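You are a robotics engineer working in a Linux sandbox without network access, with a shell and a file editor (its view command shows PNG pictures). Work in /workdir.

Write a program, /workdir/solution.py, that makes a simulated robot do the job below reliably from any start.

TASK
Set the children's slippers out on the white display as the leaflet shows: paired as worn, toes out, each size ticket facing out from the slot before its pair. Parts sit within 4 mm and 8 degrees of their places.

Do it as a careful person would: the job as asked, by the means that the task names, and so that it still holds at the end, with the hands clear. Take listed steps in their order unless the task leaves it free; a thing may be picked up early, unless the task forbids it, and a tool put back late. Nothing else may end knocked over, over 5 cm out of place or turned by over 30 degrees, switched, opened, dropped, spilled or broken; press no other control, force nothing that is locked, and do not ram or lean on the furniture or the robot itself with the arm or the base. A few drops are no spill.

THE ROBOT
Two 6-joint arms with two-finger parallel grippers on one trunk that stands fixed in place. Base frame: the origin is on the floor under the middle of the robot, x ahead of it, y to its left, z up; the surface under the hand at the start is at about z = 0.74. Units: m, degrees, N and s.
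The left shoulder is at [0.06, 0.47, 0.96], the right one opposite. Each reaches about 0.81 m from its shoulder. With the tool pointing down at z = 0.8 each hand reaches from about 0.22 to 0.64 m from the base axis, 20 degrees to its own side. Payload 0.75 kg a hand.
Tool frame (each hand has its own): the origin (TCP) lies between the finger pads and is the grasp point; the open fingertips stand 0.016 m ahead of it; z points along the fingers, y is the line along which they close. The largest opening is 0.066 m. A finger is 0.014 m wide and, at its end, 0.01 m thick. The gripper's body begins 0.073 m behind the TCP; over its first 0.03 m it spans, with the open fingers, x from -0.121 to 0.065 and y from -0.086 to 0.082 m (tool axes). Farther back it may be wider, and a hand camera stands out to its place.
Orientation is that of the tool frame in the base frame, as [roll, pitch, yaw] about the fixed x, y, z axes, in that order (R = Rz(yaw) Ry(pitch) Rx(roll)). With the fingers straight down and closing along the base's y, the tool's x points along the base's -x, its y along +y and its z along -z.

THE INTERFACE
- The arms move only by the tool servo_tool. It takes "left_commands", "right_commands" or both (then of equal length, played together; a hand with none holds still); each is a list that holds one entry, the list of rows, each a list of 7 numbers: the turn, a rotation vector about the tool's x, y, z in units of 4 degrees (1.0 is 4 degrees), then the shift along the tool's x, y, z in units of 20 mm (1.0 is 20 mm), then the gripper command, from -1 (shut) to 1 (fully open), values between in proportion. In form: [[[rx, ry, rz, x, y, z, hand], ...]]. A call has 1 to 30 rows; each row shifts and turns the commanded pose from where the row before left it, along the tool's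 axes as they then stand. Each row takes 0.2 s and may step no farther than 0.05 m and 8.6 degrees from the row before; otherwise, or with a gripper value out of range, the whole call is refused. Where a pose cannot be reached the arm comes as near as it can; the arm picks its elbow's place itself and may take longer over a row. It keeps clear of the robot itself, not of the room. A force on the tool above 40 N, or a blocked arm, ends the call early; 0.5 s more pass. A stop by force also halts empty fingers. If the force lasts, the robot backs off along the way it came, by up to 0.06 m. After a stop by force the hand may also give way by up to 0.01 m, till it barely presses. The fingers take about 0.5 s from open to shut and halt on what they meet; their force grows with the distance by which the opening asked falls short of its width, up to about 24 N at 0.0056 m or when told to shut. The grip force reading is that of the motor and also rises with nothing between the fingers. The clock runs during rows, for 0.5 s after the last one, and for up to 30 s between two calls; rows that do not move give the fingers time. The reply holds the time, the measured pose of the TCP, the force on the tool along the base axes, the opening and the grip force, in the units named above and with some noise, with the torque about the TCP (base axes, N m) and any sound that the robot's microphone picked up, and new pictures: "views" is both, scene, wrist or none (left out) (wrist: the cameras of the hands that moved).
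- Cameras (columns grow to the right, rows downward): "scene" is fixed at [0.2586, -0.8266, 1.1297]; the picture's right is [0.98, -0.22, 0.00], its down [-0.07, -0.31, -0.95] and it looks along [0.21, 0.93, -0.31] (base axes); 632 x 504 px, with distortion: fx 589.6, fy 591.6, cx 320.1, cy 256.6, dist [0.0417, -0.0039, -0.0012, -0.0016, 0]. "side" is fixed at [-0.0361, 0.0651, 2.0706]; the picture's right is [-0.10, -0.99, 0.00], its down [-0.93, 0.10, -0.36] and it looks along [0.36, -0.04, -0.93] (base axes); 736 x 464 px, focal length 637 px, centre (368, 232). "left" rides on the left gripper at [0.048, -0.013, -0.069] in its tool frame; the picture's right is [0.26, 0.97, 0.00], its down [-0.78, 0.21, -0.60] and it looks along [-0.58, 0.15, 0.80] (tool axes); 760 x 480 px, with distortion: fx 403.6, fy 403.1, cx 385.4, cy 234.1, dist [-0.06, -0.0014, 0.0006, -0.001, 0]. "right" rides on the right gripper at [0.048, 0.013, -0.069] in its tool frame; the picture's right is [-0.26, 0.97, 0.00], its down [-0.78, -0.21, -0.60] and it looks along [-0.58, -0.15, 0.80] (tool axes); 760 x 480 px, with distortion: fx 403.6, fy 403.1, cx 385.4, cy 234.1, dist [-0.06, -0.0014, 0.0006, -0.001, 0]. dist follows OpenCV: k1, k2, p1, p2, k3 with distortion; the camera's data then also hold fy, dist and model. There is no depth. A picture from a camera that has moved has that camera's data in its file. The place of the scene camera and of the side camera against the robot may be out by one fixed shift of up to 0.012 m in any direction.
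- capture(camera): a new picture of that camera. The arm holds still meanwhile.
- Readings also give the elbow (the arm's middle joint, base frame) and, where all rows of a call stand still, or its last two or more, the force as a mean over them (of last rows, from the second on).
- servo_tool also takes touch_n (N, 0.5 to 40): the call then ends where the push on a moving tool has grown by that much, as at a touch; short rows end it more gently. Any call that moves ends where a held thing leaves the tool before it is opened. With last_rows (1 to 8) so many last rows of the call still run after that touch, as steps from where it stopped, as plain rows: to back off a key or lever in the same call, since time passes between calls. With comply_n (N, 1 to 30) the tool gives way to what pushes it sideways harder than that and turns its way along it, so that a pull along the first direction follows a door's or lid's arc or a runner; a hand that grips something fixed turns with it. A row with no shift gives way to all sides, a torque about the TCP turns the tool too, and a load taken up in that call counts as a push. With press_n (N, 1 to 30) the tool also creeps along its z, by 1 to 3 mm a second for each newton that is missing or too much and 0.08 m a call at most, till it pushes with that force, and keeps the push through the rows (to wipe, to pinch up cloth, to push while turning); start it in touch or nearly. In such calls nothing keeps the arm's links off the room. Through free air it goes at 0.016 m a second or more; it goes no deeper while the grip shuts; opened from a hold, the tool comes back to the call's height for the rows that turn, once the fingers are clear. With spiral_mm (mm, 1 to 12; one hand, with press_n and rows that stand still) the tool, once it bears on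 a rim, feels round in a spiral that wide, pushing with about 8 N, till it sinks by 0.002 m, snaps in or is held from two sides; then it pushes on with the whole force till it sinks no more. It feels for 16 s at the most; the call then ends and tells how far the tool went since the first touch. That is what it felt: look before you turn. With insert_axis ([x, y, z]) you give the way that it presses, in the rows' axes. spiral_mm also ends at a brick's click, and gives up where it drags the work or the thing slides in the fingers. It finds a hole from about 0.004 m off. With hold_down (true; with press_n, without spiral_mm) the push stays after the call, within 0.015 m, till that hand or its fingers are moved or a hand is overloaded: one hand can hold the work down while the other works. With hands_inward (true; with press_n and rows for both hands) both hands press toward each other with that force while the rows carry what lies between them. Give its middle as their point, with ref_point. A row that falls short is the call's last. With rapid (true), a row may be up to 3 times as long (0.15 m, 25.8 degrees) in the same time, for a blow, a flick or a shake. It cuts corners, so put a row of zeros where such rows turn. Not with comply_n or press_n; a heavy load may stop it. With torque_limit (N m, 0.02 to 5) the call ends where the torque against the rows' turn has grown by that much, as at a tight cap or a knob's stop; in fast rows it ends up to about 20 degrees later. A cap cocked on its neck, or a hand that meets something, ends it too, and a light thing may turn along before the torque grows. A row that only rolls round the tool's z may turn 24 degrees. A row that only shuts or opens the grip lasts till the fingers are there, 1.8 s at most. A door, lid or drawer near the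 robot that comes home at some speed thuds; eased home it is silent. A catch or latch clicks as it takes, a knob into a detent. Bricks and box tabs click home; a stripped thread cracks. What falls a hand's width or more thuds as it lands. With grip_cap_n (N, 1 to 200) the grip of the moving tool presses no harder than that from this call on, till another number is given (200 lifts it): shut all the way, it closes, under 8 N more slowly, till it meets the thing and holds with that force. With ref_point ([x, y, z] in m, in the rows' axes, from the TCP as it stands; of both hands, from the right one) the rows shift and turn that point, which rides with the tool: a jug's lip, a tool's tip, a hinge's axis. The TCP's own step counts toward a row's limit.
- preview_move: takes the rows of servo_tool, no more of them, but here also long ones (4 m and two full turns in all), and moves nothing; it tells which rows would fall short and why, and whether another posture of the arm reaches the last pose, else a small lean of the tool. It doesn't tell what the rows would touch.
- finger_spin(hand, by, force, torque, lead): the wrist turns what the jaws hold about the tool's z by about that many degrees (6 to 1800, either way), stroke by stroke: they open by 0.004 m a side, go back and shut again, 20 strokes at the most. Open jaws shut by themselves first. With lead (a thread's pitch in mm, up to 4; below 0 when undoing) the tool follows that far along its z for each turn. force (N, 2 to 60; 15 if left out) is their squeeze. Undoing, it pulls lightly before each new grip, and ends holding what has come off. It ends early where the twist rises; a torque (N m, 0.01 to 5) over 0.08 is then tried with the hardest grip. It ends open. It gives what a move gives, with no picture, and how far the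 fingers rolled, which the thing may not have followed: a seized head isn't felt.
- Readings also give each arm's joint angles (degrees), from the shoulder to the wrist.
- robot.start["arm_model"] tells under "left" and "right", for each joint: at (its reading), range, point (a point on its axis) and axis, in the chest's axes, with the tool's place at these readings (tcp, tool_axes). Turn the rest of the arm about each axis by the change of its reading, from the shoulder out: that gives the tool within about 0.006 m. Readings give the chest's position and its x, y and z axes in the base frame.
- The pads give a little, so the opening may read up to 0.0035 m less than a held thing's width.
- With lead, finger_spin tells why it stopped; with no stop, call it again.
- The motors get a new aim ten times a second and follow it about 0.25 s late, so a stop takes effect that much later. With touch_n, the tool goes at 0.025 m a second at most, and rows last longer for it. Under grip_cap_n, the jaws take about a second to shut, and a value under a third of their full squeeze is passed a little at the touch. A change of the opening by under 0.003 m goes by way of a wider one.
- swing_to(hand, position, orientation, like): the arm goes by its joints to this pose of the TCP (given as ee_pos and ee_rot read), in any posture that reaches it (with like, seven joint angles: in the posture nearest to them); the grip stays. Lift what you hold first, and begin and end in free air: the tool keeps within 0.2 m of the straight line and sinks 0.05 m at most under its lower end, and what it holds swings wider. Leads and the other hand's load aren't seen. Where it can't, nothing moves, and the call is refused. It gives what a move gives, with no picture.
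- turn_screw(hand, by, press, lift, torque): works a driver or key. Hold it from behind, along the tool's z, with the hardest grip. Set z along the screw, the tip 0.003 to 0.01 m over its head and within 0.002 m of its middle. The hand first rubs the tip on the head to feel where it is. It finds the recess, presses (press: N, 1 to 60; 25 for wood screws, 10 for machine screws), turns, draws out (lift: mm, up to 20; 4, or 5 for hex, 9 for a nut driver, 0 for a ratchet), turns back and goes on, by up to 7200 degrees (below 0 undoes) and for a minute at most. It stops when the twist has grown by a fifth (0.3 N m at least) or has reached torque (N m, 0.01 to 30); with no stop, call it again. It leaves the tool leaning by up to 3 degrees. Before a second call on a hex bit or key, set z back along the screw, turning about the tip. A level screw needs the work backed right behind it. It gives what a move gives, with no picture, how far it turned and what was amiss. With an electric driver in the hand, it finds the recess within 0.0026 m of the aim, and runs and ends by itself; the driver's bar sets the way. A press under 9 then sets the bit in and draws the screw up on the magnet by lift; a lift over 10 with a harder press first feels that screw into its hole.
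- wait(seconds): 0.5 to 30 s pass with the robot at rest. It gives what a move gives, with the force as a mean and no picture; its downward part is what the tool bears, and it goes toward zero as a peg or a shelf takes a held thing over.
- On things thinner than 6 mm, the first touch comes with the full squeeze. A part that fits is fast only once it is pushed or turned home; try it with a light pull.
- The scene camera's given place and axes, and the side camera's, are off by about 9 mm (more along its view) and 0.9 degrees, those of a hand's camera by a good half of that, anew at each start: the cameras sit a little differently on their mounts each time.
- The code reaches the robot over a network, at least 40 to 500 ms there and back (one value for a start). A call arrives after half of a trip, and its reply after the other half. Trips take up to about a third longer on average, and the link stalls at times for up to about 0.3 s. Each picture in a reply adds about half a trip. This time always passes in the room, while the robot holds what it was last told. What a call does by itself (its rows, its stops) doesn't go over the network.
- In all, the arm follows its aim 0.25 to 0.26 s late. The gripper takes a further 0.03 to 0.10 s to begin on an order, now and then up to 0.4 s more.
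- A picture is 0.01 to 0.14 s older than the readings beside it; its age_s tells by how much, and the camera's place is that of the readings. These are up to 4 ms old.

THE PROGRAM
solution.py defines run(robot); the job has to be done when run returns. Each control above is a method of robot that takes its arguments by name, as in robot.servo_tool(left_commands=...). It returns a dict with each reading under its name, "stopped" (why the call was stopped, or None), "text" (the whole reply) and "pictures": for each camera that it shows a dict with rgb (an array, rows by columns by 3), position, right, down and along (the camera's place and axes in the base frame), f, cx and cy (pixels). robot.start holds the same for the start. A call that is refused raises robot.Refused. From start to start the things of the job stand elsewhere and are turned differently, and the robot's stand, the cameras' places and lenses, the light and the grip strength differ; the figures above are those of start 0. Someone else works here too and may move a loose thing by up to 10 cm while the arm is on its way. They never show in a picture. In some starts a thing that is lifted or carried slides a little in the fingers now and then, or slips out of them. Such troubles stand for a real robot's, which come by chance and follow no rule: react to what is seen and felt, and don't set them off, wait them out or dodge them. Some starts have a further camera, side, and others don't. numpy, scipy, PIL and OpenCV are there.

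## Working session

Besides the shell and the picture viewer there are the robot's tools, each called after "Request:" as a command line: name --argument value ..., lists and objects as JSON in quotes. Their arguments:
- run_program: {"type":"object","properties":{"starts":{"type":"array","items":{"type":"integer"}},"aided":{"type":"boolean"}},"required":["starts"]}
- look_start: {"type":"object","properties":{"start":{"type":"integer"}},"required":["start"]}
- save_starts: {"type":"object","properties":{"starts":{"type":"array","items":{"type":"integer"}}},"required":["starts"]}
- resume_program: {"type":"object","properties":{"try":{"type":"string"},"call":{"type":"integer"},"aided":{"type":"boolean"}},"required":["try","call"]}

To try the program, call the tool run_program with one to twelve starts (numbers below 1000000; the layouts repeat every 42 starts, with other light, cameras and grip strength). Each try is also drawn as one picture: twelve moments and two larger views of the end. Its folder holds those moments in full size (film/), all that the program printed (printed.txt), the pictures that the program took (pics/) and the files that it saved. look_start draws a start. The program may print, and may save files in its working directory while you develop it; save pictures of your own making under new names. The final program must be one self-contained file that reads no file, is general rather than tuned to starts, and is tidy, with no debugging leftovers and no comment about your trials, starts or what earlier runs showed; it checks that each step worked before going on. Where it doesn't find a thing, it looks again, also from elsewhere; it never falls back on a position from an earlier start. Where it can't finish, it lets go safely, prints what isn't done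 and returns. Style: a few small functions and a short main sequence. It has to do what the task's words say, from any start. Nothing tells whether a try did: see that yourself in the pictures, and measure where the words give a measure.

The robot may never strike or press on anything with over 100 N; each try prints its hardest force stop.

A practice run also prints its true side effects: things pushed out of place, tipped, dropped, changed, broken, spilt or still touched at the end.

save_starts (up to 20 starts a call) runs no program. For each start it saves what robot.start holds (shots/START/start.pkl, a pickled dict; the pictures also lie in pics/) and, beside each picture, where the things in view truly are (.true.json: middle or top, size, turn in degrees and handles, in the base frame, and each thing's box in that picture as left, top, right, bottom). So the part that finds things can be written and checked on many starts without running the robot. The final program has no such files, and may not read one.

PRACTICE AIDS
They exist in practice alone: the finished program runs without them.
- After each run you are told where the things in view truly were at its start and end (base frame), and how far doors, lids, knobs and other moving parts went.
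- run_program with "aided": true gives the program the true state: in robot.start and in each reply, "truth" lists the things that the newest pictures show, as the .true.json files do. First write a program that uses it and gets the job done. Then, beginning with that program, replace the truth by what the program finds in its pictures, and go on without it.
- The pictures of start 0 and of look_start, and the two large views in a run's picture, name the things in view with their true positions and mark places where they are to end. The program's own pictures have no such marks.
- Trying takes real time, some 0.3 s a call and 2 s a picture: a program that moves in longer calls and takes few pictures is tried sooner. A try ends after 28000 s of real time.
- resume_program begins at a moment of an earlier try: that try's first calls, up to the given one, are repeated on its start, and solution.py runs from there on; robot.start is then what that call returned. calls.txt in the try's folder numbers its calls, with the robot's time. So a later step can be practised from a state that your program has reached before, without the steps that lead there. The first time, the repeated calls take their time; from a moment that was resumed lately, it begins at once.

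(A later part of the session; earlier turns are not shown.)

```bash
cd /workdir; ls -la . src tools runs
```

```text
.:
total 596840
drwxr-xr-x  9 agent agent      4096 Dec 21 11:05 .
drwxr-xr-x 22 root  root       4096 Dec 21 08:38 ..
-rw-r--r--  1 agent agent       256 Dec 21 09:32 T007.npy
-rw-r--r--  1 agent agent 171470473 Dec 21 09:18 cal_007.pkl
-rw-r--r--  1 agent agent      2359 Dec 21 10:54 dev0.py
-rw-r--r--  1 agent agent       687 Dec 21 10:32 dev1.py
-rw-r--r--  1 agent agent      1136 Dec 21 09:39 disp.npy
-rw-r--r--  1 agent agent       922 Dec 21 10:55 disp17.pkl
-rw-r--r--  1 agent agent       374 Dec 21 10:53 err0.pkl
-rw-r--r--  1 agent agent   7912680 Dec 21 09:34 hull.pkl
-rw-r--r--  1 agent agent  26520128 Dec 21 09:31 leaf.npy
-rw-r--r--  1 agent agent       371 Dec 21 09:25 leaf.pkl
-rw-r--r--  1 agent agent      5907 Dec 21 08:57 lib0.py
-rw-r--r--  1 agent agent      3117 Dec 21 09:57 lib1.py
-rw-r--r--  1 agent agent  62261668 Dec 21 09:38 mvs.pkl
drwxr-xr-x  2 agent agent      4096 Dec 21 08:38 pics
drwxr-xr-x 20 agent agent      4096 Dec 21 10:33 runs
-rw-r--r--  1 agent agent     10196 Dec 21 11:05 sc17.pkl
-rw-r--r--  1 agent agent 171382814 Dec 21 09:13 sfm_007.pkl
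-rw-r--r--  1 agent agent      2341 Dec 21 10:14 shape.pkl
drwxr-xr-x 48 agent agent      4096 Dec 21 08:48 shots
-rw-r--r--  1 agent agent     22223 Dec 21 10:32 solution.py
drwxr-xr-x  2 agent agent      4096 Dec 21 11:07 src
drwxr-xr-x  3 agent agent      4096 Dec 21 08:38 start0
-rw-r--r--  1 agent agent       244 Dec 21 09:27 tmp.txt
drwxr-xr-x  2 agent agent      4096 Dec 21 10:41 tools
-rw-r--r--  1 agent agent 171472558 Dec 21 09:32 true_007.pkl
drwxr-xr-x  2 agent agent      4096 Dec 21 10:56 v

runs:
total 80
drwxr-xr-x 20 agent agent 4096 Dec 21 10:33 .
drwxr-xr-x  9 agent agent 4096 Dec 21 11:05 ..
drwxr-xr-x  3 agent agent 4096 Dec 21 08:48 004_start2
drwxr-xr-x  4 agent agent 4096 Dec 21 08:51 005_start0
drwxr-xr-x  4 agent agent 4096 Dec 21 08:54 006_start0
drwxr-xr-x  4 agent agent 4096 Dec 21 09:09 007_start0
drwxr-xr-x  4 agent agent 4096 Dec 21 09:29 008_start0
drwxr-xr-x  4 agent agent 4096 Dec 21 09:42 009_start0
drwxr-xr-x  4 agent agent 4096 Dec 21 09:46 010_start0
drwxr-xr-x  4 agent agent 4096 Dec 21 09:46 010_start7
drwxr-xr-x  4 agent agent 4096 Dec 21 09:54 011_start0
drwxr-xr-x  4 agent agent 4096 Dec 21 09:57 012_start0
drwxr-xr-x  4 agent agent 4096 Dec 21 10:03 013_start0
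drwxr-xr-x  4 agent agent 4096 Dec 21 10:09 014_start0
drwxr-xr-x  4 agent agent 4096 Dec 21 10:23 015_start0
drwxr-xr-x  4 agent agent 4096 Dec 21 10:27 016_start0
drwxr-xr-x  4 agent agent 4096 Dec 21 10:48 017_start3
drwxr-xr-x  4 agent agent 4096 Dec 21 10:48 017_start36
drwxr-xr-x  4 agent agent 4096 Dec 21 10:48 017_start40
drwxr-xr-x  4 agent agent 4096 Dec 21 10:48 017_start7

src:
total 64
drwxr-xr-x 2 agent agent 4096 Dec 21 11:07 .
drwxr-xr-x 9 agent agent 4096 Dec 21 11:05 ..
-rw-r--r-- 1 agent agent 2359 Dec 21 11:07 a_geometry.py
-rw-r--r-- 1 agent agent 6804 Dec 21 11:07 b_arm.py
-rw-r--r-- 1 agent agent 9913 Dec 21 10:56 c_vision.py
-rw-r--r-- 1 agent agent 7203 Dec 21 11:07 d_things.py
-rw-r--r-- 1 agent agent 3813 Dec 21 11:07 e_ways.py
-rw-r--r-- 1 agent agent 4016 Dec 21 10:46 f_survey.py
-rw-r--r-- 1 agent agent 8268 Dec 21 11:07 g_scene.py
-rw-r--r-- 1 agent agent 3027 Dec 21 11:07 h_plan.py

tools:
total 64
drwxr-xr-x 2 agent agent 4096 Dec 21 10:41 .
drwxr-xr-x 9 agent agent 4096 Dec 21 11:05 ..
-rw-r--r-- 1 agent agent 1044 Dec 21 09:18 cal.py
-rw-r--r-- 1 agent agent 1202 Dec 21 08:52 cam.py
-rw-r--r-- 1 agent agent 2254 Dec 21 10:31 design.py
-rw-r--r-- 1 agent agent 1885 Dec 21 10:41 dv.py
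-rw-r--r-- 1 agent agent 1300 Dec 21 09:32 hull.py
-rw-r--r-- 1 agent agent 2897 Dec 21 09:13 kin.py
-rw-r--r-- 1 agent agent  579 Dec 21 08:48 mont.py
-rw-r--r-- 1 agent agent 1198 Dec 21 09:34 mvs.py
-rw-r--r-- 1 agent agent 2840 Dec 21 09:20 ortho.py
-rw-r--r-- 1 agent agent 5598 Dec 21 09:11 sfm.py
-rw-r--r-- 1 agent agent 3738 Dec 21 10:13 shape.py
-rw-r--r-- 1 agent agent  445 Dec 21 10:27 show.py
-rw-r--r-- 1 agent agent  275 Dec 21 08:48 tr.py
```

```bash
cd /workdir; cat src/a_geometry.py src/b_arm.py src/c_vision.py
```

```text
"""Sets the children's slippers and their size tickets out on the display.

Lengths are in metres and angles in radians, save in the tables marked mm.
"""
import itertools
from collections import namedtuple

import cv2
import numpy as np
from numpy.linalg import inv, norm
from scipy.interpolate import PchipInterpolator
from scipy.sparse.csgraph import dijkstra
from scipy.spatial.transform import Rotation

MM, DEG = 1e-3, np.pi / 180
UP = np.array([0.0, 0.0, 1.0])
TABLE_Z = 0.74


class Trouble(Exception):
    """A step did not work out."""


# ---------------------------------------------------------------- geometry

def pose(place=(0, 0, 0), axes=np.eye(3)):
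    matrix = np.eye(4)
    matrix[:3, :3], matrix[:3, 3] = axes, place
    return matrix


def turn(axis, angle):
    """Rotation about the x (0), y (1) or z (2) axis."""
    i, j = (axis + 1) % 3, (axis + 2) % 3
    matrix = np.eye(3)
    matrix[i, i] = matrix[j, j] = np.cos(angle)
    matrix[j, i], matrix[i, j] = np.sin(angle), -np.sin(angle)
    return matrix


def apply(frame, points):
    return np.asarray(points) @ frame[:3, :3].T + frame[:3, 3]


def unit(vectors):
    return vectors / (norm(vectors, axis=-1, keepdims=True) + 1e-12)


def heading(frame):
    return np.arctan2(frame[1, 0], frame[0, 0])


def offset(start, end):
    """Shift and rotation vector, in base axes, that lead from one pose to another."""
    rotation = Rotation.from_matrix(end[:3, :3] @ start[:3, :3].T)
    return np.r_[end[:3, 3] - start[:3, 3], rotation.as_rotvec()]


def moved(frame, step):
    """The pose after a shift in base axes, and a rotation vector if one follows."""
    rotation = Rotation.from_rotvec(step[3:]).as_matrix() if len(step) > 3 else np.eye(3)
    return pose(frame[:3, 3] + step[:3], rotation @ frame[:3, :3])


def between(start, end, step=0.02, angle=6 * DEG):
    """Poses along the straight way, the start left out."""
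    way = offset(start, end)
    count = int(max(norm(way[:3]) / step, norm(way[3:]) / angle)) + 1
    return [moved(start, way * (i + 1) / count) for i in range(count)]


def grid(*axes):
    return np.stack(np.meshgrid(*axes, indexing="ij"), -1).reshape(-1, len(axes))


def rim(low, high, z):
    """The line round a level rectangle, counterclockwise."""
    return [(*low, z), (high[0], low[1], z), (*high, z), (low[0], high[1], z), (*low, z)]


# ---------------------------------------------------------------- the arms

SIDES = {"left": 1, "right": -1}
UPPER_ARM, FOREARM, HAND = np.array([0.06, 0.0, 0.3]), 0.3, 0.2
JOINT_LOW = np.array([-120, -60, 24, -115, 12, -170]) * DEG
JOINT_HIGH = np.array([120, 68.5, 150, 115, 122, 170]) * DEG
JOINT_STEP = np.array([3.5, 3.5, 4.5, 6, 6, 7]) * DEG
FULL_OPENING, FINGERTIP = 0.066, 0.018
POINTING_DOWN = np.diag([-1.0, 1.0, -1.0])
LEAD_LIMIT = np.r_[0.012, 0.012, 0.025, np.full(3, 4 * DEG)]


def finger_points(opening):
    """Points on each of the two fingers, in the tool frame."""
    back, across, out = grid(np.r_[0:36:4, 40:80:8] * MM, np.linspace(-1, 1, 5), [0, 1]).T
    x = 0.002 + 0.07 * back + across * (0.0045 + 0.26 * back)
    y = opening / 2 + 0.001 + out * (0.0035 + 0.38 * back * (1 - 0.55 * np.abs(across)))
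    return [np.c_[x, side * y, FINGERTIP - back] for side in (1, -1)]


BODY = np.vstack([grid(np.linspace(-28, 28, 5), np.linspace(-82, 82, 13), [-74, -108]),
                  grid(np.linspace(32, 68, 4), np.linspace(-30, 30, 6), [-62, -88]),
                  grid(np.linspace(-121, -60, 5), np.linspace(-35, 35, 6), [-90, -140])]) * MM


def gripper_points(opening):
    return np.vstack(finger_points(opening) + [BODY])


def camera_frame(picture):
    left, _, right = np.linalg.svd(np.c_[picture["right"], picture["down"], picture["along"]])
    return pose(picture["position"], left @ right)


class Arm:
    """One arm. Poses are true ones: the calibrated error of its readings is taken out."""

    def __init__(self, robot, side):
        self.robot, self.side, self.reply = robot, side, robot.start
        self.shoulder = np.array([0.06, 0.47 * SIDES[side], 0.96])
        self.errors = np.zeros(12)  # of the six joint readings, then of the camera's mount
        self.white = np.zeros(3, np.float32)  # the log colour of the deck in its camera
        self.aim, self.lead, self.opening = self.reading(), np.zeros(6), FULL_OPENING
        self.lens_mount = inv(self.aim) @ camera_frame(robot.start["pictures"][side])

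    def forward(self, q):
        waist = turn(2, q[0])
        forearm = waist @ turn(1, q[1] + q[2])
        axes = forearm @ turn(2, q[3]) @ turn(1, q[4]) @ turn(2, q[5])
        wrist = self.shoulder + waist @ turn(1, q[1]) @ UPPER_ARM + FOREARM * forearm[:, 2]
        return pose(wrist + HAND * axes[:, 2], axes)

    def inverse(self, tool):
        """Joint angles for a pose; where it is out of reach, the elbow comes out straight."""
        wrist = tool[:3, 3] - HAND * tool[:3, 2] - self.shoulder
        upper, kink = norm(UPPER_ARM), np.arctan2(UPPER_ARM[0], UPPER_ARM[2])
        bend = np.arccos(np.clip((wrist @ wrist - upper ** 2 - FOREARM ** 2) / (2 * upper * FOREARM), -1, 1))
        waist = np.arctan2(wrist[1], wrist[0])
        lift = (np.arctan2(norm(wrist[:2]), wrist[2])
                - np.arctan2(FOREARM * np.sin(bend), upper + FOREARM * np.cos(bend)))
        rest = (turn(2, waist) @ turn(1, lift + bend)).T @ tool[:3, :3]
        return np.array([waist, lift - kink, bend + kink, np.arctan2(rest[1, 2], rest[0, 2]),
                         np.arccos(np.clip(rest[2, 2], -1, 1)), np.arctan2(rest[2, 1], -rest[2, 0])])

    def reaches(self, tool):
        q = self.inverse(tool) - self.errors[:6]
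        return bool(np.all(q > JOINT_LOW) and np.all(q < JOINT_HIGH))

    def sweep(self, start, end):
        """Poses along the way that turns all joints evenly, the start left out."""
        first, last = self.inverse(start), self.inverse(end)
        count = int(np.abs((last - first) / JOINT_STEP).max()) + 1
        return [self.forward(q) for q in np.linspace(first, last, count + 1)[1:]]

    def read(self, name):
        return self.reply[f"{self.side}_{name}"]

    def reading(self):
        return pose(self.read("ee_pos"), Rotation.from_euler("xyz", self.read("ee_rot"), degrees=True).as_matrix())

    def joints(self):
        signs = np.where([1, 0, 0, 1, 0, 1], -SIDES[self.side], 1)
        return np.delete(self.read("joint angles"), 2) * DEG * signs

    def correction(self, q, errors):
        return self.forward(q + errors[:6]) @ inv(self.forward(q))

    @property
    def tool(self):
        return self.correction(self.joints(), self.errors) @ self.reading()

    def camera(self, q, given, errors):
        """The true pose of the hand camera, from the one that came with its picture."""
        return self.correction(q, errors) @ given @ moved(np.eye(4), errors[6:])

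    def follow(self, tools, rest=0, **options):
        """Moves through these poses. Tells whether it got through without a stop."""
        rows, grip = [], self.opening / FULL_OPENING * 2 - 1
        for tool in tools:
            q = self.inverse(tool)
            goal = moved(inv(self.correction(q - self.errors[:6], self.errors)) @ tool, self.lead)
            for aim in between(self.aim, goal, 0.04, 8 * DEG):
                step = offset(np.eye(4), inv(self.aim) @ aim)
                rows.append([*(step[3:] / (4 * DEG)).tolist(), *(step[:3] / 0.02).tolist(), grip])
                self.aim = aim
        rows += [[0.0] * 6 + [grip]] * rest
        for first in range(0, len(rows), 30):
            self.reply = self.robot.servo_tool(**{f"{self.side}_commands": [rows[first:first + 30]]}, **options)
            if self.reply["stopped"]:
                self.aim, self.lead = self.reading(), np.zeros(6)
                return False
        return True

    def go(self, tools, **options):
        if not self.follow(tools, **options):
            raise Trouble(f"the {self.side} arm was stopped: {self.reply['stopped']}")

    def approach(self, tool, away, gaps, within=0.001):
        """Comes to a pose from one direction, by stages this many mm before it.

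        At each stage the command is led on by what the soft joints lag. At the last two this is
        repeated till the tool is on the line.
        """
        for stage, gap in enumerate(gaps):
            goal = moved(tool, gap * MM * away)
            self.go(between(self.tool, goal))
            for _ in range(4 * (stage >= len(gaps) - 2)):
                error = offset(self.tool, goal)
                error[:3] -= away * (away @ error[:3])
                if norm(error[:3]) < within and norm(error[3:]) < 1.5 * DEG:
                    break
                self.lead_on(error)
                self.go([goal])
            if stage < len(gaps) - 1:
                self.lead_on(offset(self.tool, goal))

    def lead_on(self, error):
        self.lead = np.clip(self.lead + error * [1, 1, 1, 0.8, 0.8, 0.8], -LEAD_LIMIT, LEAD_LIMIT)

    def grip(self, opening, **options):
        self.opening = float(np.clip(opening, 0, FULL_OPENING))
        self.follow([], rest=2, **options)
        return self.read("grip_width")


# ---------------------------------------------------------------- pictures

class View:
    """A hand camera's picture with the place it was taken from."""

    def __init__(self, picture, frame):
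        self.rgb, self.frame = np.asarray(picture["rgb"], np.uint8), frame
        self.lens = np.array([[picture["f"], 0, picture["cx"]],
                              [0, picture.get("fy", picture["f"]), picture["cy"]], [0, 0, 1.0]])
        self.dist = np.array(picture.get("dist", np.zeros(5)), float)
        self.shade = cv2.GaussianBlur(np.log(self.rgb.astype(np.float32) + 15), (0, 0), 0.8)
        self.free = np.zeros(self.rgb.shape[:2], np.uint8)
        self.free[3:-3, 3:-3] = 1

    @property
    def eye(self):
        return self.frame[:3, 3]

    def hide(self, points, margin=9):
        """Takes the outline round these points out of the picture."""
        pixels = self.project(points, limit=3.0)
        pixels = pixels[pixels[:, 0] > -9000].astype(np.int32)
        if len(pixels) > 2:
            hull = cv2.convexHull(pixels)
            cv2.fillConvexPoly(self.free, hull, 0)
            cv2.polylines(self.free, [hull], True, 0, 2 * margin)

    def project(self, points, limit=1.3):
        local = (points - self.eye) @ self.frame[:3, :3]
        x, y = np.moveaxis(local[..., :2] / np.maximum(local[..., 2:], 1e-6), -1, 0)
        k1, k2, p1, p2, _ = self.dist
        square = np.minimum(x * x + y * y, 1.7)
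        scale = 1 + k1 * square + k2 * square ** 2
        plane = np.stack([x * scale + 2 * p1 * x * y + p2 * (square + 2 * x * x),
                          y * scale + p1 * (square + 2 * y * y) + 2 * p2 * x * y], -1)
        pixels = plane * np.diag(self.lens)[:2] + self.lens[:2, 2]
        return np.where((np.hypot(x, y) < limit)[..., None], pixels, -9999).astype(np.float32)

    def sample(self, points):
        """Log colours at a table of points, and which of them are in sight."""
        pixels = self.project(points)
        return (cv2.remap(self.shade, pixels, None, cv2.INTER_LINEAR),
                cv2.remap(self.free, pixels, None, cv2.INTER_NEAREST) > 0)

    def slopes(self, pixels):
        return cv2.undistortPoints(np.reshape(pixels, (-1, 1, 2)).astype(float), self.lens, self.dist)[:, 0]

    def rays(self, pixels):
        slopes = self.slopes(pixels)
        return unit(np.c_[slopes, np.ones(len(slopes))] @ self.frame[:3, :3].T)

    def on_level(self, rays, z):
        return self.eye + rays * (z - self.eye[2]) / np.minimum(rays[:, 2:], -0.05)


def find_edges(view, points, normals, reach, darker=False):
    """How far along its normal an edge lies from each point, and how sure that is.

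    With darker, only those edges count that turn darker along the normal.
    """
    pixel = norm(points - view.eye, axis=1) / view.lens[0, 0]
    span = np.maximum(reach, 2.5 * pixel)[:, None]
    steps = np.linspace(-1, 1, 31) * span
    shade, seen = view.sample(points[:, None] + steps[..., None] * normals[:, None])
    change = np.gradient(shade, axis=1)
    slope = (np.maximum(-change[..., :2].sum(2), 0) if darker else norm(change, axis=2)) * pixel[:, None] / (span / 15)
    peaks = (slope[:, 1:-1] >= slope[:, :-2]) & (slope[:, 1:-1] > slope[:, 2:])
    rated = peaks * np.minimum(slope[:, 1:-1], 0.3) * np.exp(-np.linspace(-1.2, 1.2, 29) ** 2)
    rows, best = np.arange(len(points)), rated.argmax(1) + 1
    before, peak, after = (slope[rows, best + i] for i in (-1, 0, 1))
    fraction = np.clip((after - before) / (4 * peak - 2 * before - 2 * after + 1e-9), -0.5, 0.5)
    sure = np.clip(peak / 0.08 - 0.25, 0, 1) * peaks.any(1)
    return steps[rows, best] + fraction * span[:, 0] / 15, sure, seen.all(1), pixel


class Loft:
    """A smooth body, given as rings of points; its edges are its outline as seen."""
    bright = False

    def __init__(self, rings):
        self.points = rings
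        around = np.roll(rings, -1, 1) - np.roll(rings, 1, 1)
        self.normals = unit(np.cross(around, np.gradient(rings, axis=0)))

    def edges(self, eye):
        facing = np.sum(unit(eye - self.points) * self.normals, -1)
        both, found = np.dstack([self.points, self.normals, facing]), []
        for one, other in ((both[1:], both[:-1]), (both, np.roll(both, 1, 1))):
            crossing = one[..., 6] * other[..., 6] < 0
            one, other = one[crossing], other[crossing]
            found.append(one + (other - one) * one[:, 6:] / (one[:, 6:] - other[:, 6:]))
        found = np.vstack(found)
        return found[:, :3], unit(found[:, 3:6])


class Wire:
    """Straight edges, given as lines through corners in mm. A bright face lies to their left."""

    def __init__(self, lines, step, bright=True):
        self.bright, points, ways = bright, [], []
        for line in lines:
            for start, end in zip(np.array(line[:-1]) * MM, np.array(line[1:]) * MM):
                count = int(norm(end - start) / (step * MM)) + 2
                points.append(start + (np.arange(count)[:, None] + 0.5) / count * (end - start))
                ways.append(np.tile(unit(end - start), (count, 1)))
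        self.points, self.ways = np.vstack(points), np.vstack(ways)

    def edges(self, eye):
        return self.points, unit(np.cross(self.ways, eye - self.points))


class Card:
    """A box standing on its frame's origin, with a label on the face toward -x; sizes in mm."""
    bright = False

    def __init__(self, size, label):
        half, parts = np.array(size) / 2, []
        for along, one, other in ((0, 1, 2), (1, 2, 0), (2, 0, 1)):
            for a, b in grid((1, -1), (1, -1)):
                faces, way = np.eye(3)[[one, other]] * [[a], [b]], np.eye(3)[along] * half
                middle = faces.sum(0) * half + half * UP
                parts.append((Wire([[middle - way, middle + way]], 1.5), faces))
        parts.append((Wire([[(-half[0], y, z) for y, z, _ in rim(*label, 0)]], 1.5), [[-1, 0, 0], [0, 0, 0]]))
        self.points, self.ways = (np.vstack([getattr(wire, name) for wire, _ in parts]) for name in ("points", "ways"))
        self.faces = np.vstack([np.tile(faces, (len(wire.points), 1, 1)) for wire, faces in parts])

    def edges(self, eye):
        outline = (np.einsum("nki,ni->nk", self.faces, eye - self.points) > 0).sum(1) == 1
        return self.points[outline], unit(np.cross(self.ways, eye - self.points))[outline]


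def edge_misses(shape, frame, views, reach, relief):
    """For each edge point in sight: place, normal, distance to the edge seen, sureness, pixel size."""
    found = [np.zeros((0, 9))]
    for view in views:
        points, normals = shape.edges(apply(inv(frame), view.eye))
        points, normals = apply(frame, points), normals @ frame[:3, :3].T
        shown = view.sample(points[None])[1][0]
        if relief is not None:
            shown[shown] = relief.in_sight(points[shown], view.eye)
        if shown.any():
            miss, sure, seen, pixel = find_edges(view, points[shown], normals[shown], reach, shape.bright)
            found.append(np.c_[points[shown], normals[shown], miss, sure, pixel][seen])
    return np.vstack(found)


Fit = namedtuple("Fit", "frame support count")
STANDING = np.r_[0.02, 0.02, 0.0007, 0.2 * DEG, 0.2 * DEG, 20 * DEG]
LOOSE = np.r_[0.02, 0.02, 0.01, np.full(3, 15 * DEG)]


def fit(shape, start, views, reaches, relief=None, spread=STANDING):
    """Moves a shape onto its edges, sought within each of the reaches (mm) in turn.

    Spread tells how freely it shifts and turns; support is the share of its edges that are met.
    """
    frame = start
    for reach in reaches:
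        found = edge_misses(shape, frame, views, reach * MM, relief)
        points, normals, (miss, sure, pixel) = found[:, :3], found[:, 3:6], found[:, 6:].T
        slopes = np.c_[normals, np.cross(points - frame[:3, 3], normals)] * spread
        step, gone = np.zeros(6), offset(start, frame) / spread
        for _ in range(4):
            weighted = slopes.T * sure / ((0.3 * reach * MM + pixel) ** 2 + (miss - slopes @ step) ** 2) / 8
            step = np.linalg.solve(weighted @ slopes + np.eye(6), weighted @ miss - gone)
        frame = moved(frame, step * spread)
    met = sure * np.exp(-((miss - slopes @ step) / (0.7 * MM + pixel)) ** 2)
    return Fit(frame, met.sum() / (len(met) + 10), len(met))


MAP_CELL, MAP_X, MAP_Y = 0.004, np.arange(0.2, 0.9, 0.004), np.arange(-0.68, 0.68, 0.004)


def mosaic(views, z):
    """The table from above: what most of the steep views show at this height."""
    points = grid(MAP_X, MAP_Y, [z]).reshape(len(MAP_X), len(MAP_Y), 3)
    layers = []
    for view in views:
        shade, seen = view.sample(points)
        layers.append(np.where((seen & (unit(view.eye - points)[..., 2] > 0.6))[..., None], shade, np.inf))
    layers = np.sort(layers, axis=0)
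    middle = np.take_along_axis(layers, np.isfinite(layers).sum(0, keepdims=True) // 2, 0)[0]
    return np.where(np.isfinite(middle), middle, np.median(middle[np.isfinite(middle[..., 0])], axis=0))


def search(picture, patches, yaws):
    """The place on the table where a mosaic best shows a pattern.

    Each patch is two corners in mm, and weights for the mean log colour between them.
    """
    best, reach = (-np.inf, None), np.arange(-110, 111) * MAP_CELL / MM
    for yaw in yaws:
        spots = (grid(reach, reach) @ turn(2, yaw)[:2, :2]).reshape(len(reach), len(reach), 2)
        masks = [np.all((spots >= low) & (spots < high), axis=2) for low, high, _ in patches]
        kernel = sum(mask[..., None] * np.array(patch[2]) / mask.sum() for mask, patch in zip(masks, patches))
        score = sum(cv2.filter2D(picture[..., k], -1, kernel[..., k], borderType=cv2.BORDER_REPLICATE) for k in range(3))
        i, j = np.unravel_index(score.argmax(), score.shape)
        if score[i, j] > best[0]:
            best = score[i, j], pose([MAP_X[i], MAP_Y[j], TABLE_Z], turn(2, yaw))
    return best[1]
```

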